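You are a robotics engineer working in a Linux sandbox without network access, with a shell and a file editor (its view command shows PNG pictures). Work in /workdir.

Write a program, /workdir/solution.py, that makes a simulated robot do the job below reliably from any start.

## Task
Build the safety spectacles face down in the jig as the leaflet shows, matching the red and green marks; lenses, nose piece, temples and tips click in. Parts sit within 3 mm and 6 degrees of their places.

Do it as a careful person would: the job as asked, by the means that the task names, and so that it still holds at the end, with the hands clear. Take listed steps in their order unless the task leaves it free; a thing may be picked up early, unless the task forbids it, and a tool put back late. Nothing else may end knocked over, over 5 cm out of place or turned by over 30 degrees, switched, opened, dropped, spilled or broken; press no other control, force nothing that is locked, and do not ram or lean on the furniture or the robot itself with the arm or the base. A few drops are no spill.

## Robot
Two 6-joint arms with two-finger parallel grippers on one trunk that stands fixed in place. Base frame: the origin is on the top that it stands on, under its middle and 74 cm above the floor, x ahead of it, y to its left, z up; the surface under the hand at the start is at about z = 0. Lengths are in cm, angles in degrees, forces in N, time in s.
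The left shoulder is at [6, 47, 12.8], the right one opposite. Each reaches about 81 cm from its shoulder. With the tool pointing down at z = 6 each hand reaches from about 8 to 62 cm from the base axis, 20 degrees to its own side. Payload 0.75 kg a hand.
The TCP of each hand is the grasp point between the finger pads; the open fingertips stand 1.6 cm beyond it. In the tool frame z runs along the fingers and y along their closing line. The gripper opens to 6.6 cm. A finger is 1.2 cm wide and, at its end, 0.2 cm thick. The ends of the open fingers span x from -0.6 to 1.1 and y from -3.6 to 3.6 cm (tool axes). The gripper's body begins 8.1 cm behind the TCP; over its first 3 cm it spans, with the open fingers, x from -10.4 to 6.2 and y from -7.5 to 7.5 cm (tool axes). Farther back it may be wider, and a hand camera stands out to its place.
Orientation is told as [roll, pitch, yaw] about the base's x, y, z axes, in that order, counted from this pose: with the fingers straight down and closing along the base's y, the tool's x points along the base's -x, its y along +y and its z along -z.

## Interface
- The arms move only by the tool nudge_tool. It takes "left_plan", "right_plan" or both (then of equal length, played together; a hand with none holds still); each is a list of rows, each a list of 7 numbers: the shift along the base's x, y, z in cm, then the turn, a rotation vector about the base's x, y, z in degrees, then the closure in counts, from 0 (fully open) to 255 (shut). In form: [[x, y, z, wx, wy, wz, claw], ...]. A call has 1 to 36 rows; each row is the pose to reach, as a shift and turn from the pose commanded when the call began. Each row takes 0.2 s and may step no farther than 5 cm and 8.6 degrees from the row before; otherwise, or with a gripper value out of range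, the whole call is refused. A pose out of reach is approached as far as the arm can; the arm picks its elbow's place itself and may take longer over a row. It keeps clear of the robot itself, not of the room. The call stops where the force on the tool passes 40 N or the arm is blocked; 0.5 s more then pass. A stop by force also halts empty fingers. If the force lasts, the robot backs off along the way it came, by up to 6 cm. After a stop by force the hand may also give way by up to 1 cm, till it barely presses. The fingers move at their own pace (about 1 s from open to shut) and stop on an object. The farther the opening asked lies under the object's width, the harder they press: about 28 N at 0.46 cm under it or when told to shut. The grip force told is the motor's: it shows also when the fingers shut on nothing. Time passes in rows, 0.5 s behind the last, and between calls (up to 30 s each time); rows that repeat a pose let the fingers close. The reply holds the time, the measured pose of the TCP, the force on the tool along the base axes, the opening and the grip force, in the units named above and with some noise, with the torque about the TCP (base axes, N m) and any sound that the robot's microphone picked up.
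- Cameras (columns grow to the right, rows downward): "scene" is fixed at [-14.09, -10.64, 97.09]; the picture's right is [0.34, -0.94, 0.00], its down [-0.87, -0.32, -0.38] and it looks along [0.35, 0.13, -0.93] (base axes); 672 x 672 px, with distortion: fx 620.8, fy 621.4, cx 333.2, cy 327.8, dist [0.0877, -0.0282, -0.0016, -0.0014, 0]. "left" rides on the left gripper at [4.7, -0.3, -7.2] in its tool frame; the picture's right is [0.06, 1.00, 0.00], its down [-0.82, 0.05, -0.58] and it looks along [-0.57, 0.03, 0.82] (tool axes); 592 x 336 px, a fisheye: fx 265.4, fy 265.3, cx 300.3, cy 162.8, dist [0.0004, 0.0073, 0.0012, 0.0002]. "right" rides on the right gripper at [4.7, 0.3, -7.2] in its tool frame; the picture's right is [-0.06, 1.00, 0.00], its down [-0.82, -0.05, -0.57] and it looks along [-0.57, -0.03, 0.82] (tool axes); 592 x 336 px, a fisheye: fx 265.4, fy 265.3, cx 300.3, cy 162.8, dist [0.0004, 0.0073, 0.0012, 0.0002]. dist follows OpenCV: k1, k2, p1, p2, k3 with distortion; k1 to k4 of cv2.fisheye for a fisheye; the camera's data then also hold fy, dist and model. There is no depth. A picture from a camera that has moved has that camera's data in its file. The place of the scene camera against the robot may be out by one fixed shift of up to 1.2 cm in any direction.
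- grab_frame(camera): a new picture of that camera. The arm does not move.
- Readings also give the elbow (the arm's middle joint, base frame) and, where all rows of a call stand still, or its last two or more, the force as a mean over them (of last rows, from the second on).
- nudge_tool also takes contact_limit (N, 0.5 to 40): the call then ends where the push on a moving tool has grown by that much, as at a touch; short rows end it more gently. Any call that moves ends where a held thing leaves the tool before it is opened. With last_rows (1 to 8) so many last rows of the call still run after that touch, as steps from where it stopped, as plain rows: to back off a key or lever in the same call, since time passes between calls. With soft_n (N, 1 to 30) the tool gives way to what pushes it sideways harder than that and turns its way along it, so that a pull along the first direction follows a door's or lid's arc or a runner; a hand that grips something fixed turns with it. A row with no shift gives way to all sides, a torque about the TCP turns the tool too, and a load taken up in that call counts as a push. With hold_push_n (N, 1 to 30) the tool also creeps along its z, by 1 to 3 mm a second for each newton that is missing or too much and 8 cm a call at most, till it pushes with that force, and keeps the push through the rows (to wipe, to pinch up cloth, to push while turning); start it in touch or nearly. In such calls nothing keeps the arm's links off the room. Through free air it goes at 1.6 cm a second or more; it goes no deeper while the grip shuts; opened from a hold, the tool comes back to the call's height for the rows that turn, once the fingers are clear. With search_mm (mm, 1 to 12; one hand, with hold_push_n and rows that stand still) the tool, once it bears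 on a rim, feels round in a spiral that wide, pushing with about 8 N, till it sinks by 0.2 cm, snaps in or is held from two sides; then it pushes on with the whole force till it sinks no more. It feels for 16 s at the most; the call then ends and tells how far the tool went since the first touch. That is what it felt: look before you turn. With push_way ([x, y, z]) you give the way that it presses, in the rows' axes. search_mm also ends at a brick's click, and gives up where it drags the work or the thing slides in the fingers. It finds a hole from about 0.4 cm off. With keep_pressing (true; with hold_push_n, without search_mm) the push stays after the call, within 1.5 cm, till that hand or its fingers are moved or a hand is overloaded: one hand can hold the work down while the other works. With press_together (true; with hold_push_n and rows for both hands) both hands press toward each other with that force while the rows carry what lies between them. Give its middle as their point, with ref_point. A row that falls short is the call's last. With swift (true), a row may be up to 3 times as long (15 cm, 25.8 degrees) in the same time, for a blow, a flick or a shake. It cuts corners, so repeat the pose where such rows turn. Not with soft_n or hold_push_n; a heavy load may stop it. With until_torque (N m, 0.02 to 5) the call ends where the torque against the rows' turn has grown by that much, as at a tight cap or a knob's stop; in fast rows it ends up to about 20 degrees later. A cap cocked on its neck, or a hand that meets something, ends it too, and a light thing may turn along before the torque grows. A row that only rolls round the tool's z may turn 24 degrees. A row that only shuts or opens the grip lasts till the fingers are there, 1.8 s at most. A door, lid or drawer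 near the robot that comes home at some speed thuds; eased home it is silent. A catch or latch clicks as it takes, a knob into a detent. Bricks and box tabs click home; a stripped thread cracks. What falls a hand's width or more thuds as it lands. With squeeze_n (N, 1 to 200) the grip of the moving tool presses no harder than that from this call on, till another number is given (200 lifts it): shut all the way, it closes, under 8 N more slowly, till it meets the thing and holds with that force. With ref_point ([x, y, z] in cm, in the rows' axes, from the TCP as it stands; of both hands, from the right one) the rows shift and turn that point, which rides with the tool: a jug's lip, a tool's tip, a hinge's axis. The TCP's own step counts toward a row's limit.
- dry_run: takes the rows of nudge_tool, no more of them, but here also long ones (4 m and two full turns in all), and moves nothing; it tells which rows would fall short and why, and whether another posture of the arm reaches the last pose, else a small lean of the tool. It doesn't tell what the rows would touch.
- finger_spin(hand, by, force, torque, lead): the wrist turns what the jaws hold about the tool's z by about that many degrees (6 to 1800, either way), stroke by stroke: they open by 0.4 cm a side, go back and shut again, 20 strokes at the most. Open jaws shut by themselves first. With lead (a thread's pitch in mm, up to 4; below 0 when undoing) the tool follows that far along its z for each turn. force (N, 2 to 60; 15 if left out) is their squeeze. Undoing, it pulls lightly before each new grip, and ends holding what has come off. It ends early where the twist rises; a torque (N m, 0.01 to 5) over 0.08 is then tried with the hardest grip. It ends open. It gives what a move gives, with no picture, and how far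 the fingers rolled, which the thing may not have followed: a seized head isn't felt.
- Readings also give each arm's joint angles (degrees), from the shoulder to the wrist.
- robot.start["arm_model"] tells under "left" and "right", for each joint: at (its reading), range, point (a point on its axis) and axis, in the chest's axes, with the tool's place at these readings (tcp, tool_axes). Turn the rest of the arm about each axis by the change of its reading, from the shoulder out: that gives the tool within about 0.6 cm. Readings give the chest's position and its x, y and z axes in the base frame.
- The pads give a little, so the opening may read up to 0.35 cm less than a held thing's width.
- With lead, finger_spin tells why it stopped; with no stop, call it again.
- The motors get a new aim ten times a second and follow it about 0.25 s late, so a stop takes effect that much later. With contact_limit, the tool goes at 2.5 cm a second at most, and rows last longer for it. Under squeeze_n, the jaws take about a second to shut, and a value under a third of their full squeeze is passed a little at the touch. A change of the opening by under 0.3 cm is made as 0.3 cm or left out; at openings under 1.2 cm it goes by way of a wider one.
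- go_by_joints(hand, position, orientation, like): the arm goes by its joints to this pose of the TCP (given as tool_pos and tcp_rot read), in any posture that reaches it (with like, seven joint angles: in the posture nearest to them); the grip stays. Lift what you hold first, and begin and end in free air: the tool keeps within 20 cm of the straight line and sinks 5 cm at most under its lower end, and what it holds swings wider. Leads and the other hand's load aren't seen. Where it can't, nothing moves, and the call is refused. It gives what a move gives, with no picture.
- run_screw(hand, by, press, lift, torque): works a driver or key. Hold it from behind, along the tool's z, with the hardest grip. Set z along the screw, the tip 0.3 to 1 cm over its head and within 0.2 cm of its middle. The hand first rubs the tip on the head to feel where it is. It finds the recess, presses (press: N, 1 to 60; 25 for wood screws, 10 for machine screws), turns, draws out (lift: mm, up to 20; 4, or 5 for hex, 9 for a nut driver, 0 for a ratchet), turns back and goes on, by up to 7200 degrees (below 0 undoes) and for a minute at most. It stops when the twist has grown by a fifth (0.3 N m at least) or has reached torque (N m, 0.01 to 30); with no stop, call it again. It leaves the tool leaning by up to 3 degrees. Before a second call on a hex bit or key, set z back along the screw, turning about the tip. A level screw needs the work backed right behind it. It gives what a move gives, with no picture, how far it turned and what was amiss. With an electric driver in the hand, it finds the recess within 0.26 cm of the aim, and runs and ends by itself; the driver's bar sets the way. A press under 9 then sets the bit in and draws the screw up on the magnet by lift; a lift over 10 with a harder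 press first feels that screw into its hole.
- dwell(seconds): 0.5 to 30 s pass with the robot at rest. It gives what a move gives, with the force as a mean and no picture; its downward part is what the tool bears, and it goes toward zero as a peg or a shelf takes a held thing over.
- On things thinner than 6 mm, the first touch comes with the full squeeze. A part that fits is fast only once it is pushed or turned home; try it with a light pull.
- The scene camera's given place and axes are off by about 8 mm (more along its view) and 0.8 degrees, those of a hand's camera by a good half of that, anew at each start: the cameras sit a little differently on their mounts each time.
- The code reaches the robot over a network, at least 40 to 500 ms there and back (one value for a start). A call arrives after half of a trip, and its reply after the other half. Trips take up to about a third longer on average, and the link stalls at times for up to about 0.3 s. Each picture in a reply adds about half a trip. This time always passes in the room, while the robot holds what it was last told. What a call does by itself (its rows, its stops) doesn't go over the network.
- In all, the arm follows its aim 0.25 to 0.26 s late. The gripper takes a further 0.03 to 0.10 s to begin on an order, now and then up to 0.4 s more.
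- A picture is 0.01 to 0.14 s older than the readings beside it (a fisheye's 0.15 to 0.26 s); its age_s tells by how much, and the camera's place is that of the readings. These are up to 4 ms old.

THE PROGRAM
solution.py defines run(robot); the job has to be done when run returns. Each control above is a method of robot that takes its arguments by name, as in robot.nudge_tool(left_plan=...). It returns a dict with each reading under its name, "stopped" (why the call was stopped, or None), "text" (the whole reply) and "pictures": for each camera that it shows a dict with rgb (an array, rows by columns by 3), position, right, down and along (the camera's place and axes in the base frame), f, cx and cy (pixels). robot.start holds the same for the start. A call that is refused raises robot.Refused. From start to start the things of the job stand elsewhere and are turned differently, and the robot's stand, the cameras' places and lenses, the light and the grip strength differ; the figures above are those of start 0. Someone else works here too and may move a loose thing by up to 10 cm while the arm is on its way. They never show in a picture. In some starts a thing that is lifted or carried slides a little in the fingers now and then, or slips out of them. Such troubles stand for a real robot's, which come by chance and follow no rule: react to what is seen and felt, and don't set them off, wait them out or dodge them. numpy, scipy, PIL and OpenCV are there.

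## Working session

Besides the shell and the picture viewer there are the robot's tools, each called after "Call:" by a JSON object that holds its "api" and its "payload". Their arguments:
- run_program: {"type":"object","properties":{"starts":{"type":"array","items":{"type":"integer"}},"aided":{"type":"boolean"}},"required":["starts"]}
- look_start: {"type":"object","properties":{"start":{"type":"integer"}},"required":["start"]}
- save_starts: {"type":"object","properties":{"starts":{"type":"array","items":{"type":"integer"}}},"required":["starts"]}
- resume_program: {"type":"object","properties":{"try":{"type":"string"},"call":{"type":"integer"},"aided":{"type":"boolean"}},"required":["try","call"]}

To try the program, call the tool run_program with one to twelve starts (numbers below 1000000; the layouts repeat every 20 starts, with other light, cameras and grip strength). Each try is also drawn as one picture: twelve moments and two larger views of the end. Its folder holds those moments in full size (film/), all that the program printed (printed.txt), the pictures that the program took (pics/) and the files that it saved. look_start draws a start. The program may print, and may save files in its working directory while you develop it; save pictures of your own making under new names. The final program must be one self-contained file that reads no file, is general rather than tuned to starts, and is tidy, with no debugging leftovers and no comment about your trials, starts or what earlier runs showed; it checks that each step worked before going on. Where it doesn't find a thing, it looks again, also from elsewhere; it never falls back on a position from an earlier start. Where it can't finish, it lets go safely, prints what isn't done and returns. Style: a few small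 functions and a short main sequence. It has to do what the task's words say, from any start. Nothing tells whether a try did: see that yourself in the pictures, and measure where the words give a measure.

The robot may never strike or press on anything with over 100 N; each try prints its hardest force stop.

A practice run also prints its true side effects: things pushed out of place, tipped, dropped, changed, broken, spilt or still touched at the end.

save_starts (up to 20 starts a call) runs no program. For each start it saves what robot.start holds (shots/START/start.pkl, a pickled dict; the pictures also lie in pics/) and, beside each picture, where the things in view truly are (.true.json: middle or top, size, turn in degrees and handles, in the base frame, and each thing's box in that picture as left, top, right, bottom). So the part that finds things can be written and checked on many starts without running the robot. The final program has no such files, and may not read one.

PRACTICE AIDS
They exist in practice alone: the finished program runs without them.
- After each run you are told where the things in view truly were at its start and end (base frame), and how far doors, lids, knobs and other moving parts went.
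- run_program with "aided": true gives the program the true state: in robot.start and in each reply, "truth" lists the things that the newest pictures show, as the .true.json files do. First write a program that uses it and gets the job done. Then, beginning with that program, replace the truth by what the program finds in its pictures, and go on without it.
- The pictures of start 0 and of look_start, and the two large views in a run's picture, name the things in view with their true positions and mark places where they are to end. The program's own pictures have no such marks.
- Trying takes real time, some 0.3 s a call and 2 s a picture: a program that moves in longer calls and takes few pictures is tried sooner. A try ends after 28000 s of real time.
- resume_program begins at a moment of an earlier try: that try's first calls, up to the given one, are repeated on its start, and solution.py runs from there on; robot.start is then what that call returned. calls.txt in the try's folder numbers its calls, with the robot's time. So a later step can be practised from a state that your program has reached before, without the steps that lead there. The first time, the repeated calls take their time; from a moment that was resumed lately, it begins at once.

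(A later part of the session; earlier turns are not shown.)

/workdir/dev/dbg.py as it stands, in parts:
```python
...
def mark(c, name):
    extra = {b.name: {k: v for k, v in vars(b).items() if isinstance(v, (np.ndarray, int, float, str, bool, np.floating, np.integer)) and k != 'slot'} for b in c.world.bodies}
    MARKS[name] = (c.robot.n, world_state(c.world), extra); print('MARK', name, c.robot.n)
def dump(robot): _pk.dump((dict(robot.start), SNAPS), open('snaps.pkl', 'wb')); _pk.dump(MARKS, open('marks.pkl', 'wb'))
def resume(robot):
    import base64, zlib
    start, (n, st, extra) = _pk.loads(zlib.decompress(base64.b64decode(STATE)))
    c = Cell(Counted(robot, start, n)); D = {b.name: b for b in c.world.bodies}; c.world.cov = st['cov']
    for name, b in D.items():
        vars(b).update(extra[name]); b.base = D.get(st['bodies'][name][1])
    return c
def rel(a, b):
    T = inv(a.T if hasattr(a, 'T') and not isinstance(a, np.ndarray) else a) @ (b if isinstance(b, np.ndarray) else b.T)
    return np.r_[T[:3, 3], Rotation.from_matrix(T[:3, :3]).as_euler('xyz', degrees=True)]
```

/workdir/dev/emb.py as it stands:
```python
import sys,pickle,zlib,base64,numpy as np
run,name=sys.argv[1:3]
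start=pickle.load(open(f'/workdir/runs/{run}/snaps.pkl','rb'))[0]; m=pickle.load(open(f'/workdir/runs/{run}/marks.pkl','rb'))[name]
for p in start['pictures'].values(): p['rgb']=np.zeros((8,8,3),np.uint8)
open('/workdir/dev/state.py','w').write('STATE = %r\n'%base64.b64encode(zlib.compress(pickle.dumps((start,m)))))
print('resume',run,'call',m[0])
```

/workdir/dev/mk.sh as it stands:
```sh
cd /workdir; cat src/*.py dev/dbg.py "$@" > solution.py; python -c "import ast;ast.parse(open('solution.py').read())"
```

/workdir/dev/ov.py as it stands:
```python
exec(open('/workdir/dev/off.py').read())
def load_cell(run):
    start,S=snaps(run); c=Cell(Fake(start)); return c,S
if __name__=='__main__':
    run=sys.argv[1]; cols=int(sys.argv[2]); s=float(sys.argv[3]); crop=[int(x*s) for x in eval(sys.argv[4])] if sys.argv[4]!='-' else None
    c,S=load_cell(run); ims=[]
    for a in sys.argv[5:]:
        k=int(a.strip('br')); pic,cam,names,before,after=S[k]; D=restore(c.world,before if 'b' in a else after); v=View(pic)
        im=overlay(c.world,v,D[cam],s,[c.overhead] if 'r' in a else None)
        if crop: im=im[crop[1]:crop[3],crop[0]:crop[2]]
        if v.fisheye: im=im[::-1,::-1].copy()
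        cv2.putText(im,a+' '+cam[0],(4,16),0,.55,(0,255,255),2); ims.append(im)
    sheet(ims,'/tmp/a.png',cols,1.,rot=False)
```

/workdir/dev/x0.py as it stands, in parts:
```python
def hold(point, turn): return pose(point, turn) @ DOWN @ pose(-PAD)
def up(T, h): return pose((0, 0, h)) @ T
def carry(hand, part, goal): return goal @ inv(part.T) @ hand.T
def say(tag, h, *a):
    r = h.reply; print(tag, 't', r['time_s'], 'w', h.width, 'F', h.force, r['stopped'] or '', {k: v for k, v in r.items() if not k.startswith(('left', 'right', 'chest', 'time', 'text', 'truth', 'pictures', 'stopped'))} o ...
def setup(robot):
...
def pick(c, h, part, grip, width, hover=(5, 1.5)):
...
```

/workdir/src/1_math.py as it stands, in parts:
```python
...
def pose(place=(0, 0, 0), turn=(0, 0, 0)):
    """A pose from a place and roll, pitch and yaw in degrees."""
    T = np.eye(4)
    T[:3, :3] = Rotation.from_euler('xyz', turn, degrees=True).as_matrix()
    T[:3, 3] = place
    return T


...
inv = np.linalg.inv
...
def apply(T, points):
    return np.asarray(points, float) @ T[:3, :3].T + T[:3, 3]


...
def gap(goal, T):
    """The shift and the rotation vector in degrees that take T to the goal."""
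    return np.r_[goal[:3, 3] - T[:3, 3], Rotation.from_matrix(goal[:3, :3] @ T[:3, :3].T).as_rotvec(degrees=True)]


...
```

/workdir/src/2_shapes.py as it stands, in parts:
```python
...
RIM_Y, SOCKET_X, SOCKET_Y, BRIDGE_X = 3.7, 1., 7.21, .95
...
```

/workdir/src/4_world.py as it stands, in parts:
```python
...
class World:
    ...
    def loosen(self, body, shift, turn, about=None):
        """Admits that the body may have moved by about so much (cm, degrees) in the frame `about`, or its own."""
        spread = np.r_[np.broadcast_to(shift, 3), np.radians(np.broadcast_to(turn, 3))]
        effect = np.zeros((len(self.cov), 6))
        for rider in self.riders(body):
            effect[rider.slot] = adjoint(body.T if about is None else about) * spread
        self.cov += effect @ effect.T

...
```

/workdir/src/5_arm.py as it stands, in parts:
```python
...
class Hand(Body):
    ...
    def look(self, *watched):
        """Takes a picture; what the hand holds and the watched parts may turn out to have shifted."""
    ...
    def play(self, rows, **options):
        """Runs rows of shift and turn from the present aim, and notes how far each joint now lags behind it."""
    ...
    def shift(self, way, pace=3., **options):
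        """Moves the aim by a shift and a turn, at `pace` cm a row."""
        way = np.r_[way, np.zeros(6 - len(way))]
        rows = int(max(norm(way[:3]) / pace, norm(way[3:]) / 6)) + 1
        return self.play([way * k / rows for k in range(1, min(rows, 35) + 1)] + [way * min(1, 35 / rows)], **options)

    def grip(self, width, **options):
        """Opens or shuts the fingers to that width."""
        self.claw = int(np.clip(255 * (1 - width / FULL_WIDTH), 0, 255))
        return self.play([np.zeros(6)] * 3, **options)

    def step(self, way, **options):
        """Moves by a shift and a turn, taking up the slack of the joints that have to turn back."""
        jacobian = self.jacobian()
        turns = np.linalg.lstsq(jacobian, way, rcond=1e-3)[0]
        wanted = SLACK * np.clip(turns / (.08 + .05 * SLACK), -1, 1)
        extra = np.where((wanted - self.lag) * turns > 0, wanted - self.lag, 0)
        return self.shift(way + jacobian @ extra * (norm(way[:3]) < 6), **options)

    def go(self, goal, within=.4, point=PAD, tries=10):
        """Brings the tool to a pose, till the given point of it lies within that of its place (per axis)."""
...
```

Call:
{"api": "resume_program", "payload": {"try": "010_start0", "call": 90, "aided": true}}

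```text
start 0: the program ran to its end; ended at 116 s after 15 calls; force stops 0; side effects: sp temple green is still touched; picture: runs/011_start0/film.png
truly, at the start (base frame, cm): frame front middle [22.5, 27.0, 3.0], turned -90.0 degrees; side shield middle [22.1, -15.5, 3.2], turned -90.0 degrees; side shield middle [22.1, -20.5, 3.2], turned -90.0 degrees; red-dot lens middle [32.0, 32.0, 2.8], turned -90.0 degrees; red-band temple middle [31.0, -15.5, 6.2], turned -90.0 degrees; ear tip middle [29.9, -25.5, 4.0], turned -90.0 degrees; green-dot lens middle [32.2, 22.0, 2.8], turned -92.0 degrees; green-band temple middle [31.0, -20.5, 6.2], turned -90.0 degrees; ear tip middle [29.9, -30.5, 4.0], turned -90.0 degrees; nose piece middle [30.6, -38.3, 0.8], turned 94.0 degrees; leaflet middle [51.0, -10.6, 13.3], turned -93.0 degrees; steel test ball middle [44.0, 29.0, 1.2], turned -90.0 degrees
truly, at the end (base frame, cm): frame front middle [26.0, 2.0, 3.6], turned -90.0 degrees; side shield middle [22.1, -15.5, 3.2], turned -90.0 degrees; side shield middle [22.1, -20.5, 3.2], turned -90.0 degrees; red-dot lens middle [32.0, 32.0, 2.8], turned -90.0 degrees; red-band temple middle [31.0, -15.5, 6.2], turned -90.0 degrees; ear tip middle [29.9, -25.5, 4.0], turned -90.0 degrees; green-dot lens middle [32.2, 22.0, 2.8], turned -92.0 degrees; green-band temple middle [27.1, -4.1, 9.2], turned -87.0 degrees; ear tip middle [29.9, -30.5, 4.0], turned -90.0 degrees; nose piece middle [30.6, -38.3, 0.8], turned 94.0 degrees; leaflet middle [51.0, -10.6, 13.3], turned -93.0 degrees; steel test ball middle [44.0, 29.0, 1.2], turned -90.0 degrees
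out the tool's z of: [80.0, -270.0]
chest position: [-0.02, 0.02, 12.8]
chest axes: [[1.0, 0.0, 0.0], [0.0, 1.0, 0.0], [0.0, 0.0, 1.0]]
  look 0 left  0.4s ben:0.98 fra:0.98 gretem:0.89
  look 1 right 0.4s ben:0.96 fra:0.98 grelen:0.73 gretem:0.90
in t 110.3 w 0.28 F [-2.  -2.4 14.4]   [ 0.17  0.97 -0.26  3.01 -0.9   0.57] [-0.06  0.06  3.05 -0.01  0.31 -0.2 ]
push t 112.4 w 0.28 F [-2.3 -2.1 15.8]   [ 0.24  1.06 -0.3   3.11 -0.98  0.53] [-0.28 -0.76 -2.12 -3.36  0.64  0.6 ]
time_s: 112.4
left_tool_pos: [27.93, 0.26, 9.33]
left_tcp_rot: [0.0, -45.9, -87.4]
left_contact_force: [3.6, 2.5, -11.9]
left_wrist_torque: [-0.4, -0.55, -0.27]
left_grip_width: 6.58
left_finger_force: 0.2
left_joint angles: [56.7, 15.8, 0.0, 108.2, 57.8, 25.7, -77.5]
left_elbow: [13.61, 35.4, 39.99]
right_tool_pos: [26.38, -4.35, 8.59]
right_tcp_rot: [2.7, -35.0, 2.7]
right_contact_force: [-2.3, -2.1, 15.8]
right_wrist_torque: [0.93, 0.66, 0.27]
right_grip_width: 0.28
right_finger_force: 27.8
right_joint angles: [77.6, 19.6, 0.0, 98.5, -40.6, 56.1, 95.6]
right_elbow: [9.39, -31.7, 39.11]
right joints allow a turn about the tool's z of: [80.0, -270.0]
chest position: [-0.02, 0.02, 12.8]
chest axes: [[1.0, 0.0, 0.0], [0.0, 1.0, 0.0], [0.0, 0.0, 1.0]]
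push t 115.0 w 0.28 F [-4.9 -4.7 27.8]   [ 0.44  1.43 -0.48  3.97 -1.95  1.02] [-0.4  -1.04 -1.92 -4.22  1.6   0.12]
time_s: 115.0
left_tool_pos: [28.01, 0.35, 9.26]
left_tcp_rot: [0.3, -45.8, -87.8]
left_contact_force: [2.1, 1.5, -9.3]
left_mean force: [2.93, 2.26, -11.2]
left_wrist_torque: [-0.29, -0.6, -0.29]
left_grip_width: 6.58
left_finger_force: 0.0
left_joint angles: [56.6, 15.9, 0.0, 108.3, 57.6, 25.7, -77.8]
left_elbow: [13.69, 35.41, 40.01]
right_tool_pos: [26.5, -4.07, 8.39]
right_tcp_rot: [3.7, -36.0, 2.6]
right_contact_force: [-4.9, -4.7, 27.8]
right_mean force: [-4.47, -4.37, 24.84]
right_wrist_torque: [0.49, 0.57, 0.16]
right_grip_width: 0.28
right_finger_force: 27.8
right_joint angles: [77.8, 19.8, 0.0, 99.1, -42.3, 54.8, 97.2]
right_elbow: [9.3, -31.61, 39.0]
right joints allow a turn about the tool's z of: [70.0, -270.0]
chest position: [-0.02, 0.02, 12.8]
chest axes: [[1.0, 0.0, 0.0001], [0.0, 1.0, 0.0], [-0.0001, 0.0, 1.0]]
  look 2 left  0.4s ben:0.97 fra:0.35 gretem:0.87 greshi:0.76
  look 3 right 0.4s ben:0.90 fra:0.81 grelen:0.75 gretem:0.18
  look 4 right 0.4s ben:0.90 fra:0.82 gretem:0.93
in t 115.0 w 0.28 F [-4.9 -4.7 27.8]   [ 0.4   1.32 -0.52  2.65 -2.45  1.26] [-0.06  0.06  3.05 -0.03  0.24 -0.19]
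MARK in 105
```

```bash
cd /workdir; grep -E "^(down|push|in )" runs/011_start0/printed.txt; python dev/ov.py 011_start0 2 1.3 - 0 1 2 4
```

```text
down t 101.9 w 0.28 F [-0.4 -4.7  3.4]   [ 0.03  0.08  0.43  0.53 -0.18  0.25] [-0.05 -0.01 -0.74 -0.9  -0.08  0.14]
down t 103.0 w 0.28 F [-0.9 -3.2  5.3]   [ 0.08  0.18  0.34  0.72 -0.37  0.07] [-0.09 -0.09 -0.9  -1.08  0.11  0.33]
down t 104.0 w 0.28 F [-1.7 -2.7  7.8]   [ 0.1   0.34  0.25  1.05 -0.44  0.2 ] [-0.1  -0.22 -1.06 -1.42  0.18  0.21]
down t 105.0 w 0.28 F [-0.6 -3.1  8. ]   [ 0.15  0.47  0.17  1.31 -0.52  0.08] [-0.14 -0.33 -1.22 -1.67  0.26  0.34]
down t 106.2 w 0.28 F [-0.5 -0.7  9. ]   [ 0.16  0.56  0.1   1.72 -0.5   0.07] [-0.16 -0.38 -1.4  -2.09  0.23  0.35]
down t 107.2 w 0.28 F [-2.  -0.9 11.7]   [ 0.19  0.68  0.03  2.06 -0.58  0.1 ] [-0.18 -0.47 -1.58 -2.42  0.31  0.33]
down t 108.2 w 0.28 F [-2.4 -2.  12.6]   [ 0.22  0.74 -0.06  2.24 -0.66 -0.08] [-0.2  -0.51 -1.74 -2.59  0.4   0.51]
down t 109.2 w 0.28 F [-2.  -0.4 13.4]   [ 0.22  0.87 -0.16  2.66 -0.74  0.01] [-0.19 -0.6  -1.89 -3.01  0.47  0.43]
down t 110.3 w 0.28 F [-2.  -2.4 14.4]   [ 0.25  0.97 -0.23  2.91 -0.83 -0.12] [-0.22 -0.68 -2.06 -3.26  0.56  0.56]
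in t 110.3 w 0.28 F [-2.  -2.4 14.4]   [ 0.17  0.97 -0.26  3.01 -0.9   0.57] [-0.06  0.06  3.05 -0.01  0.31 -0.2 ]
push t 112.4 w 0.28 F [-2.3 -2.1 15.8]   [ 0.24  1.06 -0.3   3.11 -0.98  0.53] [-0.28 -0.76 -2.12 -3.36  0.64  0.6 ]
push t 115.0 w 0.28 F [-4.9 -4.7 27.8]   [ 0.44  1.43 -0.48  3.97 -1.95  1.02] [-0.4  -1.04 -1.92 -4.22  1.6   0.12]
in t 115.0 w 0.28 F [-4.9 -4.7 27.8]   [ 0.4   1.32 -0.52  2.65 -2.45  1.26] [-0.06  0.06  3.05 -0.03  0.24 -0.19]
```

View /tmp/a.png

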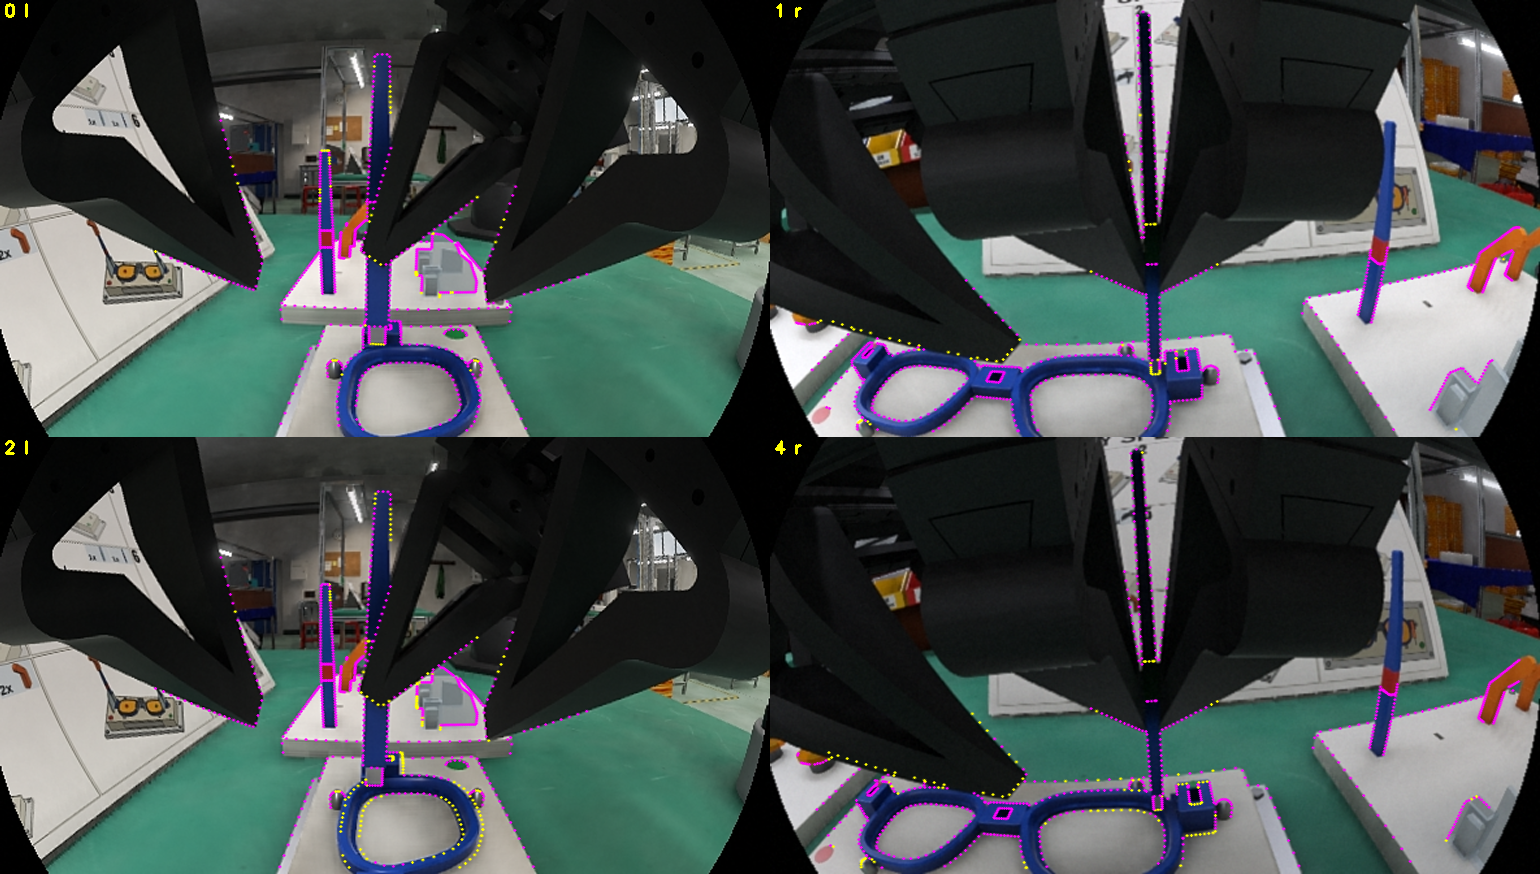

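```bash
cd /workdir; 
cat > dev/x2.py <<'EOF'
def run(robot):
    c = resume(robot); robot = c.robot
    try:
        w = c.world; L, R = c.hands['left'], c.hands['right']; B = c.bench; F = c.parts['frame']; P = c.parts['green temple']
        L.shift((0, 8, 0)); L.go(B.T @ hold((-2, 20, 17), (0, -10, -45)), 1.5)
        R.play([np.zeros(6)])
        seat = F.T @ pose((SOCKET_X, -SOCKET_Y, 1.095))
        R.look()
        ok = R.go(carry(R, P, up(seat, .25)), (.04, .04, .15), apply(inv(R.T) @ P.T, (0, 0, 0)), tries=30); R.look(); say('over', R, ok, rel(seat, P))
        mark(c, 'hover')
        for k in range(9):
            R.shift((0, 0, -.25)); say('down', R, rel(seat, P), R.lead)
        R.look(); say('in', R, rel(seat, P), rel(B, F))
        R.play([np.zeros(6)] * 10, hold_push_n=20, push_way=[0, 0, -1]); say('push', R, rel(seat, P), R.lead); print(R.reply['text'][-300:])
        R.look(); say('in', R, rel(seat, P), rel(B, F))
        mark(c, 'in')
    finally: dump(robot)
EOF
sh dev/mk.sh dev/state.py dev/x0.py dev/x2.py
```

```text
(no output)
```

Call:
{"api": "resume_program", "payload": {"try": "010_start0", "call": 90, "aided": true}}

```text
start 0: the program ran to its end; ended at 120 s after 17 calls; force stops 0; side effects: sp temple green is still touched; picture: runs/012_start0/film.png
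truly, at the start (base frame, cm): frame front middle [22.5, 27.0, 3.0], turned -90.0 degrees; side shield middle [22.1, -15.5, 3.2], turned -90.0 degrees; side shield middle [22.1, -20.5, 3.2], turned -90.0 degrees; red-dot lens middle [32.0, 32.0, 2.8], turned -90.0 degrees; red-band temple middle [31.0, -15.5, 6.2], turned -90.0 degrees; ear tip middle [29.9, -25.5, 4.0], turned -90.0 degrees; green-dot lens middle [32.2, 22.0, 2.8], turned -92.0 degrees; green-band temple middle [31.0, -20.5, 6.2], turned -90.0 degrees; ear tip middle [29.9, -30.5, 4.0], turned -90.0 degrees; nose piece middle [30.6, -38.3, 0.8], turned 94.0 degrees; leaflet middle [51.0, -10.6, 13.3], turned -93.0 degrees; steel test ball middle [44.0, 29.0, 1.2], turned -90.0 degrees
truly, at the end (base frame, cm): frame front middle [26.0, 2.0, 3.6], turned -90.0 degrees; side shield middle [22.1, -15.5, 3.2], turned -90.0 degrees; side shield middle [22.1, -20.5, 3.2], turned -90.0 degrees; red-dot lens middle [32.0, 32.0, 2.8], turned -90.0 degrees; red-band temple middle [31.0, -15.5, 6.2], turned -90.0 degrees; ear tip middle [29.9, -25.5, 4.0], turned -90.0 degrees; green-dot lens middle [32.2, 22.0, 2.8], turned -92.0 degrees; green-band temple middle [27.3, -4.4, 9.7], turned -86.0 degrees; ear tip middle [29.9, -30.5, 4.0], turned -90.0 degrees; nose piece middle [30.6, -38.3, 0.8], turned 94.0 degrees; leaflet middle [51.0, -10.6, 13.3], turned -93.0 degrees; steel test ball middle [44.0, 29.0, 1.2], turned -90.0 degrees
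  look 0 right 0.4s ben:0.96 fra:0.96 gretem:0.92
  look 1 right 0.4s ben:0.96 fra:0.96 gretem:0.95
over t 106.0 w 0.28 F [-0.8 -3.   0.6]   True [-0.02 -0.02  0.27  0.19 -0.16  0.71]
MARK hover 95
down t 108.2 w 0.28 F [-0.7 -1.7  0.4]   [ 0.03 -0.01  0.09 -0.07 -0.16  0.66] [-0.07 -0.02 -0.42 -0.22 -0.12  0.  ]
down t 109.2 w 0.28 F [0.6 0.6 1.7]   [ 0.07  0.14  0.06  0.27 -0.23  0.79] [-0.11 -0.14 -0.64 -0.56 -0.05 -0.12]
down t 110.2 w 0.28 F [-1.5  0.8  6.9]   [ 0.14  0.24  0.01  0.45 -0.42  0.81] [-0.16 -0.22 -0.84 -0.74  0.13 -0.13]
down t 111.2 w 0.28 F [-1.4 -1.1  9. ]   [ 0.2   0.33  0.    0.56 -0.71  1.06] [-0.2  -0.3  -1.08 -0.85  0.43 -0.39]
down t 112.2 w 0.28 F [-2.4 -0.7 10.3]   [ 0.24  0.39  0.01  0.66 -0.8   1.02] [-0.23 -0.35 -1.33 -0.94  0.52 -0.35]
down t 113.2 w 0.28 F [-3.3 -2.3 14.5]   [ 0.32  0.5  -0.01  0.84 -1.09  1.14] [-0.28 -0.44 -1.56 -1.13  0.8  -0.46]
down t 114.2 w 0.28 F [-2.8 -2.7 15.7]   [ 0.39  0.59 -0.01  1.02 -1.28  1.25] [-0.34 -0.51 -1.81 -1.31  0.98 -0.57]
down t 115.3 w 0.28 F [-1.8 -1.9 17.5]   [ 0.43  0.66 -0.    1.19 -1.37  1.17] [-0.37 -0.56 -2.06 -1.49  1.07 -0.49]
down t 116.3 w 0.31 F [-4.  -3.3 19.4]   [ 0.47  0.71 -0.    1.37 -1.56  1.28] [-0.4  -0.6  -2.31 -1.67  1.25 -0.61]
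  look 2 right 0.4s ben:0.94 fra:0.81 gretem:0.16
  look 3 right 0.4s ben:0.93 fra:0.82 gretem:0.91
in t 116.3 w 0.31 F [-4.  -3.3 19.4]   [ 0.26  0.56 -0.01 -0.37  0.01  1.79] [-0.05  0.06  3.05 -0.03  0.3  -0.23]
push t 119.8 w 0.31 F [-4.5 -3.9 22.7]   [ 0.38  0.71  0.   -0.05 -0.27  2.03] [-0.49 -0.72 -2.31 -1.99  1.53 -0.84]
h: 0.31
right_finger_force: 28.1
right_joint angles: [77.7, 19.5, 0.0, 98.3, -41.3, 56.9, 93.9]
right_elbow: [9.3, -31.69, 39.11]
right joints allow a turn about the tool's z of: [80.0, -270.0]
chest position: [-0.02, 0.02, 12.8]
chest axes: [[1.0, 0.0, 0.0002], [0.0, 1.0, 0.0], [-0.0002, 0.0, 1.0]]
  look 4 right 0.4s ben:0.97 fra:0.81 gretem:0.34
  look 5 right 0.4s ben:0.97 fra:0.81 gretem:0.93
in t 119.8 w 0.31 F [-4.5 -3.9 22.7]   [ 0.33  0.63 -0.03 -1.04  0.01  2.23] [-0.05  0.06  3.05 -0.04  0.25 -0.24]
MARK in 107
```

```bash
cd /workdir; python dev/ov.py 012_start0 2 5 "(200,30,350,130)" 1 1r 3 3r
```

```text
(no output)
```

View /tmp/a.png

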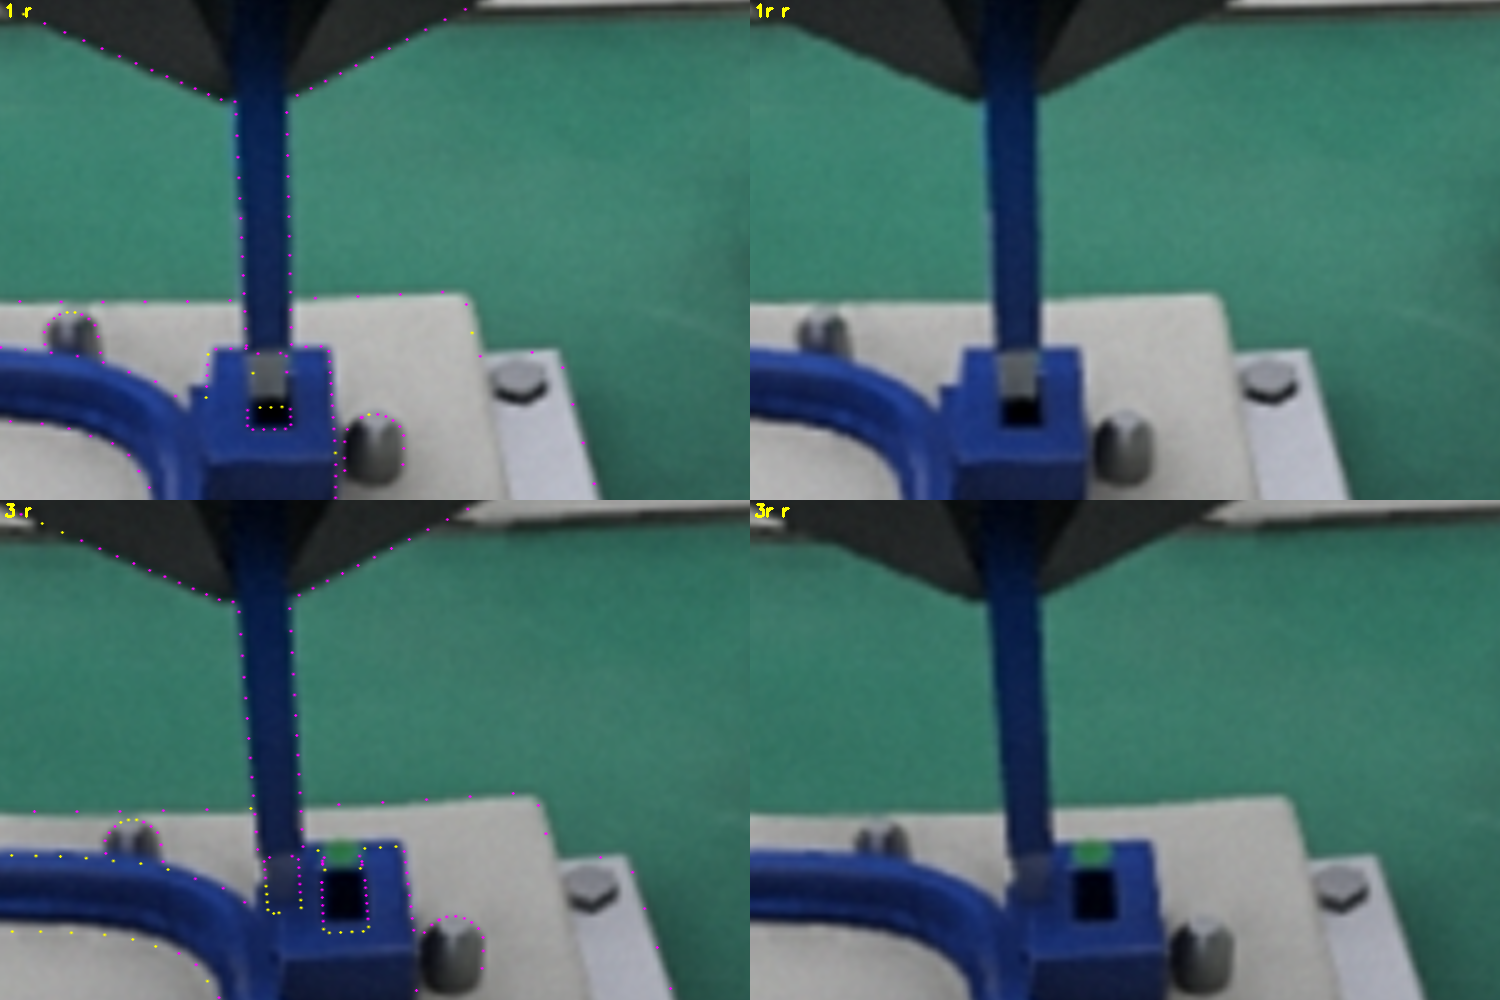

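```bash
cd /workdir; python dev/emb.py 012_start0 hover
cat > dev/x2.py <<'EOF'
def extra(r): return [l for l in r['text'].split('\n') if not l.startswith(('left', 'right', 'chest', 'time'))]
def run(robot):
    c = resume(robot); robot = c.robot
    try:
        w = c.world; L, R = c.hands['left'], c.hands['right']; B = c.bench; F = c.parts['frame']; P = c.parts['green temple']
        seat = F.T @ pose((SOCKET_X, -SOCKET_Y, 1.095))
        R.play([np.zeros(6)] * 5, hold_push_n=15, push_way=[0, 0, -1], search_mm=3); say('search', R, rel(seat, P), R.lead); print(extra(R.reply))
        R.look(F); say('in', R, rel(seat, P), rel(B, F))
        mark(c, 'in')
    finally: dump(robot)
EOF
sh dev/mk.sh dev/state.py dev/x0.py dev/x2.py
```

```text
resume 012_start0 call 95
```

Call:
{"api": "resume_program", "payload": {"try": "012_start0", "call": 95, "aided": true}}

```text
start 0: the program ran to its end; ended at 111 s after 2 calls; force stops 0; side effects: sp temple green is still touched; picture: runs/013_start0/film.png
truly, at the start (base frame, cm): frame front middle [22.5, 27.0, 3.0], turned -90.0 degrees; side shield middle [22.1, -15.5, 3.2], turned -90.0 degrees; side shield middle [22.1, -20.5, 3.2], turned -90.0 degrees; red-dot lens middle [32.0, 32.0, 2.8], turned -90.0 degrees; red-band temple middle [31.0, -15.5, 6.2], turned -90.0 degrees; ear tip middle [29.9, -25.5, 4.0], turned -90.0 degrees; green-dot lens middle [32.2, 22.0, 2.8], turned -92.0 degrees; green-band temple middle [31.0, -20.5, 6.2], turned -90.0 degrees; ear tip middle [29.9, -30.5, 4.0], turned -90.0 degrees; nose piece middle [30.6, -38.3, 0.8], turned 94.0 degrees; leaflet middle [51.0, -10.6, 13.3], turned -93.0 degrees; steel test ball middle [44.0, 29.0, 1.2], turned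 -90.0 degrees
truly, at the end (base frame, cm): frame front middle [26.1, 2.0, 3.6], turned -90.0 degrees; side shield middle [22.1, -15.5, 3.2], turned -90.0 degrees; side shield middle [22.1, -20.5, 3.2], turned -90.0 degrees; red-dot lens middle [32.0, 32.0, 2.8], turned -90.0 degrees; red-band temple middle [31.0, -15.5, 6.2], turned -90.0 degrees; ear tip middle [29.9, -25.5, 4.0], turned -90.0 degrees; green-dot lens middle [32.2, 22.0, 2.8], turned -92.0 degrees; green-band temple middle [27.1, -5.1, 8.9], turned -86.0 degrees; ear tip middle [29.9, -30.5, 4.0], turned -90.0 degrees; nose piece middle [30.6, -38.3, 0.8], turned 94.0 degrees; leaflet middle [51.0, -10.6, 13.3], turned -93.0 degrees; steel test ball middle [44.0, 29.0, 1.2], turned -90.0 degrees
search t 110.9 w 0.28 F [-0.8 -0.2  2.4] stopped in row 5 (right hand): it sank and bears again, or is held from two sides; the commanded pose is now the measured one {'the right tool went since the first touch': [0.03, -0.09, -0.73], 'heard': 'snap'} [ 0.33  0.06 -0.8   0.66 -1.46  0.92] [-0.25 -0.01  0.73 -0.91  1.12 -0.19]
['the right tool went since the first touch: [0.03, -0.09, -0.73]', 'heard: snap', 'stopped in row 5 (right hand): it sank and bears again, or is held from two sides; the commanded pose is now the measured one']
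  look 0 right 0.4s ben:0.75 fra:0.87 gretem:0.41
  look 1 right 0.4s ben:0.75 fra:0.87 gretem:0.95
in t 110.9 w 0.28 F [-0.8 -0.2  2.4] stopped in row 5 (right hand): it sank and bears again, or is held from two sides; the commanded pose is now the measured one {'the right tool went since the first touch': [0.03, -0.09, -0.73], 'heard': 'snap'} [ 0.05 -0.03 -0.82 -0.15  0.33  1.14] [-0.05  0.06  3.05 -0.04  0.36 -0.21]
MARK in 97
```

```bash
cd /workdir; python dev/emb.py 013_start0 in
cat > dev/x2.py <<'EOF'
def tipof(h, P): return apply(inv(h.T) @ P.T, (0, 0, 0))
def run(robot):
    c = resume(robot); robot = c.robot
    try:
        w = c.world; L, R = c.hands['left'], c.hands['right']; B = c.bench; F = c.parts['frame']; P = c.parts['green temple']
        R.lag[:] = 0; R.lead[:] = 0
        P.base = F; R.grip(2.5); say('open', R); w.loosen(F, .05, .5)
        R.shift((-4, 0, 3)); R.look(F); print(rel(F, P), rel(B, F))
        S = c.parts['green shield']; grip = hold((0, 0, 1.5), (0, -35, 0))
        R.shift((0, 0, 4)); R.go(pose((-3, 0, 6)) @ S.T @ grip, .6); R.look()
        pick(c, R, S, grip, .8, (2.5, 1))
        for z in (.8, 1, 1, 3): R.step(np.r_[0, 0, z, 0, 0, 0]); say('lift', R, rel(B, S))
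        R.look(); say('lifted', R, rel(S.T @ grip, R))
        R.go(carry(R, S, B.T @ pose((-2, -18, 17))), 1); R.go(carry(R, S, P.T @ pose((0, 0, 13.2))), .5); R.look(); print(rel(P, S), rel(F, P))
        for z, tol in ((12, .2), (11.5, (.05, .04, .15))):
            ok = R.go(carry(R, S, P.T @ pose((0, 0, z))), tol, tipof(R, S), tries=30); R.look(); say('over', R, ok, rel(P, S))
        mark(c, 'shield')
        for z in (10.9, 10.3, 9.5, 8.5, 7.5, 6.5, 5.5, 4.5, 3.5, 2.5, 1.7, 1.1):
            R.step(gap(carry(R, S, P.T @ pose((0, 0, z))), R.T)); say('down', R, rel(P, S))
            if z in (10.3, 7.5, 3.5, 1.1): R.look(F); print(rel(P, S), rel(B, F))
        S.base = P; R.grip(2.5); say('open', R); w.loosen(F, .05, .5); w.loosen(S, (.03, .03, .3), 2)
        R.shift((-3, 0, 5)); R.look(F); print(rel(P, S), rel(B, F))
        mark(c, 'shielded')
        S = c.parts['green tip']; grip = hold((0, 0, 1.8), (0, -35, 0))
        R.shift((-2, 0, 7)); R.go(B.T @ hold((-4, -27, 15), (0, -35, 0)), 1); R.go(pose((-2, 0, 6)) @ S.T @ grip, .6); R.look()
        pick(c, R, S, grip, .7, (3.5, 1))
        for z in (.8, 1, 1, 3): R.step(np.r_[0, 0, z, 0, 0, 0]); say('lift', R, rel(B, S))
        R.look(); say('lifted', R, rel(S.T @ grip, R))
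        R.go(carry(R, S, B.T @ pose((1, -27, 18))), 1)
        mark(c, 'tip')
        R.go(carry(R, S, B.T @ pose((1, -8, 27), (80, 0, 0))), 1)
        L.go(B.T @ hold((1, 5, 28), (0, -55, -90)), .6); L.look()
        L.go(B.T @ hold((1, -6, 28), (0, -55, -90)), .6); L.look()
    finally: dump(robot)
EOF
sed -i "s/'stopped'))}/'stopped', 'the right tool', 'the left tool'))}/" dev/x0.py
sh dev/mk.sh dev/state.py dev/x0.py dev/x2.py
```

```text
resume 013_start0 call 97
```

Call:
{"api": "resume_program", "payload": {"try": "013_start0", "call": 97, "aided": true}}

```text
start 0: the program ran to its end; ended at 215 s after 99 calls; force stops 0; side effects: sp tip is still touched; picture: runs/014_start0/film.png
truly, at the start (base frame, cm): frame front middle [22.5, 27.0, 3.0], turned -90.0 degrees; side shield middle [22.1, -15.5, 3.2], turned -90.0 degrees; side shield middle [22.1, -20.5, 3.2], turned -90.0 degrees; red-dot lens middle [32.0, 32.0, 2.8], turned -90.0 degrees; red-band temple middle [31.0, -15.5, 6.2], turned -90.0 degrees; ear tip middle [29.9, -25.5, 4.0], turned -90.0 degrees; green-dot lens middle [32.2, 22.0, 2.8], turned -92.0 degrees; green-band temple middle [31.0, -20.5, 6.2], turned -90.0 degrees; ear tip middle [29.9, -30.5, 4.0], turned -90.0 degrees; nose piece middle [30.6, -38.3, 0.8], turned 94.0 degrees; leaflet middle [51.0, -10.6, 13.3], turned -93.0 degrees; steel test ball middle [44.0, 29.0, 1.2], turned -90.0 degrees
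truly, at the end (base frame, cm): frame front middle [26.3, 2.0, 3.9], turned -93.0 degrees; side shield middle [22.1, -15.5, 3.2], turned -90.0 degrees; side shield middle [25.4, -5.5, 5.9], turned -84.0 degrees; red-dot lens middle [32.0, 32.0, 2.8], turned -90.0 degrees; red-band temple middle [31.0, -15.5, 6.2], turned -90.0 degrees; ear tip middle [25.6, -10.0, 28.3], turned -101.0 degrees; green-dot lens middle [32.2, 22.0, 2.8], turned -92.0 degrees; green-band temple middle [26.6, -5.5, 9.0], turned -90.0 degrees; ear tip middle [29.9, -30.5, 4.0], turned -90.0 degrees; nose piece middle [30.6, -38.3, 0.8], turned 94.0 degrees; leaflet middle [51.0, -10.6, 13.3], turned -93.0 degrees
hi:0.33
  look 17 right 0.6s ben:0.97 fra:0.98 gretem:0.67 greshi:0.31
[ 0.01 -0.1   6.24 -3.19  1.69  0.87] [ 0.02  0.07  3.25  1.56 -0.38 -0.9 ]
down t 161.4 w 0.7 F [-0.3  5.3  6.2]   [-0.03 -0.12  6.13 -0.55  0.18  0.1 ]
down t 162.4 w 0.7 F [-0.5  1.8  5.7]   [ 0.05 -0.08  4.97 -0.18 -0.23 -0.33]
down t 163.5 w 0.7 F [0.5 2.  2. ]   [-0.02 -0.22  3.77 -0.69 -0.05 -0.25]
down t 164.6 w 0.7 F [0.5 0.9 2.7]   [ 0.09 -0.18  2.89 -0.61 -0.24  0.13]
  look 18 right 0.4s ben:0.44 fra:0.83 redshi:0.74 grelen:0.02 gretem:0.19 greshi:0.23
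  look 19 right 0.4s ben:0.43 fra:0.83 redshi:0.72 grelen:0.02 gretem:0.20 greshi:0.62
[-0.04 -0.11  2.89 -1.06 -0.62  0.37] [ 0.03  0.06  3.26  1.65  0.01 -1.11]
down t 166.5 w 0.7 F [-0.4  2.9  3.2]   [-0.06 -0.13  2.19 -0.19  0.17 -0.05]
down t 167.5 w 0.7 F [0.1 3.9 4.1]   [ 0.02 -0.09  1.27 -0.35  0.07  0.16]
down t 168.5 w 0.7 F [-0.4  3.   3.9]   [ 0.04 -0.09  0.68 -0.35  0.07  0.07]
  look 20 right 0.4s ben:0.79 fra:0.13 redshi:0.66 gretem:0.02 greshi:0.14
  look 21 right 0.4s ben:0.79 fra:0.15 redshi:0.66 gretem:0.02 greshi:0.39
  look 22 right 0.8s ben:0.91 fra:0.89 redshi:0.67 gretem:0.65 greshi:0.13
[ 0.06 -0.08  0.64 -2.15 -0.    1.81] [ 0.28  0.02  3.59  3.82  0.1  -3.36]
open t 172.3 w 2.49 F [-0.7 -0.6  0.1]  
  look 23 right 0.4s ben:0.92 fra:0.94 greshi:0.54
[ 0.06 -0.1   0.73 -1.42  0.46  5.83] [ 0.32  0.03  3.45  2.84 -1.03 -3.62]
MARK shielded 158
  look 24 right 0.1s ben:0.91
  look 25 right 0.1s ben:0.98 gretip:0.66
  look 26 right 0.2s ben:0.98 gretip:0.60
at grip t 187.8 w 2.18 F [ 0.6  0.4 -2.8]   True [ 0.07 -0.05  0.01 -0.09 -0.07 -0.11]
  look 27 right 0.1s ben:1.00 redtem:0.69 gretip:0.58
  look 28 right 0.1s ben:1.00 gretip:0.40
  look 29 right 0.2s ben:1.00 gretip:0.68
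shut t 190.8 w 0.62 F [ 0.4 -0.5  0. ]   [-0.1  -0.07  0.6   1.11  2.54  4.62] [  4.62 -27.48   1.87  -2.56  -7.52   5.01]
lift t 192.3 w 0.62 F [ 1.  -1.  -3.9]   [  4.66 -27.49   2.61  -2.9   -7.28   4.8 ]
lift t 193.3 w 0.62 F [ 0.4 -0.5 -3. ]   [  4.61 -27.37   3.59  -2.68  -6.95   4.73]
lift t 194.3 w 0.62 F [-0.1 -0.1 -3.6]   [  4.63 -27.34   4.65  -2.7   -6.93   4.59]
lift t 195.5 w 0.62 F [ 1.   0.7 -4.6]   [  4.72 -27.21   7.79  -2.82  -6.76   4.04]
  look 30 right 0.1s ben:0.98 gretip:0.48
  look 31 right 0.2s ben:0.98 gretip:0.81
lifted t 195.5 w 0.62 F [ 1.   0.7 -4.6]   [ 0.4   0.08 -0.37  1.45 -2.43  2.63]
MARK tip 181
  look 32 left  0.2s lefhan:0.55 ben:1.00 gretip:0.78
  look 33 left  0.1s lefhan:0.32 gretip:0.57
```

```bash
cd /workdir; head -46 runs/014_start0/printed.txt | cut -c1-170; python dev/ov.py 014_start0 3 1.7 "(150,0,450,250)" 7 11 13 17 23 27 29 32 33r
```

```text
open t 112.6 w 2.49 F [-0.5 -0.6 -0.2]  
  look 0 right 0.5s ben:0.93 fra:0.97 greshi:0.67
[ 0.97 -7.24  0.27 -0.1   0.79  0.98] [ 0.05  0.04  3.06 -0.02  0.37  0.13]
  look 1 right 0.5s ben:0.83 fra:0.98
  look 2 right 0.3s ben:0.84 fra:0.99 gretem:0.51
  look 3 right 0.3s ben:0.85 fra:0.99 gretem:0.79
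at grip t 124.9 w 2.18 F [-0.5  0.3  2. ]   True [-0.04 -0.08  0.07  0.08  0.01 -0.18]
  look 4 right 0.3s ben:0.85 fra:1.00
  look 5 right 0.3s ben:0.83 fra:1.00 greshi:0.90
shut t 128.0 w 0.7 F [-0.5  3.7  4.2]   [-0.01  0.01  0.13  0.39  0.03 -0.61] [ -2.56 -22.56   1.45   0.59  -0.09   0.19]
lift t 129.5 w 0.7 F [ 0.2  1.2 -4.6]   [ -2.53 -22.54   2.01   0.51   0.02  -0.16]
lift t 130.5 w 0.7 F [ 0.9 -0.5 -4.8]   [ -2.53 -22.6    2.99   0.33   0.11  -0.3 ]
lift t 131.6 w 0.7 F [ 0.1 -0.9 -3.4]   [ -2.48 -22.74   4.01   0.06   0.21  -0.2 ]
lift t 132.8 w 0.7 F [ 1.   0.1 -3.5]   [ -2.57 -22.8    7.06  -0.05   0.21  -0.45]
  look 6 right 0.4s ben:0.84 fra:0.98 greshi:0.75
lifted t 132.8 w 0.7 F [ 1.   0.1 -3.5]   [-0.01  0.01  0.13  0.51  0.2  -0.47]
  look 7 right 0.2s ben:1.00 greshi:0.19
  look 8 right 0.2s ben:1.00 greshi:0.30
[-0.39 -0.15 13.01 -0.12  0.15  0.65] [ 0.97 -7.24  0.28 -0.09  0.48  1.08]
  look 9 right 0.2s ben:1.00 greshi:0.28
  look 10 right 0.2s ben:1.00 greshi:0.41
over t 141.1 w 0.7 F [0.6 4.1 0. ]   True [ 0.01  0.01 11.82 -0.14  0.1   0.14]
  look 11 right 0.2s ben:0.99 greshi:0.35
  look 12 right 0.2s ben:0.99 greshi:0.48
over t 152.8 w 0.7 F [-2.2 -5.  -1.4]   True [-0.11 -0.03 11.52 -0.12  0.03  0.17]
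MARK shield 139
down t 154.4 w 0.7 F [-0.2  2.2  4.6]   [ 0.09  0.28 11.27  0.73 -0.36  0.29]
down t 155.4 w 0.7 F [-1.1  2.3 15.3]   [ 0.4   0.28 11.29  0.95 -1.26  0.21]
  look 13 right 0.2s ben:1.00 greshi:0.22
  look 14 right 0.2s ben:1.00 greshi:0.27
[ 0.33  0.24 11.28  1.04 -1.28  0.47] [ 0.05  0.04  3.06 -0.05  0.41  0.1 ]
down t 157.0 w 0.7 F [-0.4  2.8 28.1]   [ 0.41  0.36 11.27  1.84 -1.44  0.25]
down t 158.0 w 0.7 F [-0.1  0.3  6.1]   [-0.58 -0.3   6.34 -2.08  2.14 -0.08]
down t 159.0 w 0.7 F [-0.7  3.6  7.4]   [-0.22 -0.24  6.22 -1.56  0.96  0.02]
  look 15 right 0.3s ben:0.94 fra:0.46 gretem:0.00 greshi:0.31
  look 16 right 0.3s ben:0.94 fra:0.47 gretem:0.00 greshi:0.33
  look 17 right 0.6s ben:0.97 fra:0.98 gretem:0.67 greshi:0.31
[ 0.01 -0.1   6.24 -3.19  1.69  0.87] [ 0.02  0.07  3.25  1.56 -0.38 -0.9 ]
down t 161.4 w 0.7 F [-0.3  5.3  6.2]   [-0.03 -0.12  6.13 -0.55  0.18  0.1 ]
down t 162.4 w 0.7 F [-0.5  1.8  5.7]   [ 0.05 -0.08  4.97 -0.18 -0.23 -0.33]
down t 163.5 w 0.7 F [0.5 2.  2. ]   [-0.02 -0.22  3.77 -0.69 -0.05 -0.25]
down t 164.6 w 0.7 F [0.5 0.9 2.7]   [ 0.09 -0.18  2.89 -0.61 -0.24  0.13]
  look 18 right 0.4s ben:0.44 fra:0.83 redshi:0.74 grelen:0.02 gretem:0.19 greshi:0.23
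  look 19 right 0.4s ben:0.43 fra:0.83 redshi:0.72 grelen:0.02 gretem:0.20 greshi:0.62
[-0.04 -0.11  2.89 -1.06 -0.62  0.37] [ 0.03  0.06  3.26  1.65  0.01 -1.11]
down t 166.5 w 0.7 F [-0.4  2.9  3.2]   [-0.06 -0.13  2.19 -0.19  0.17 -0.05]
```

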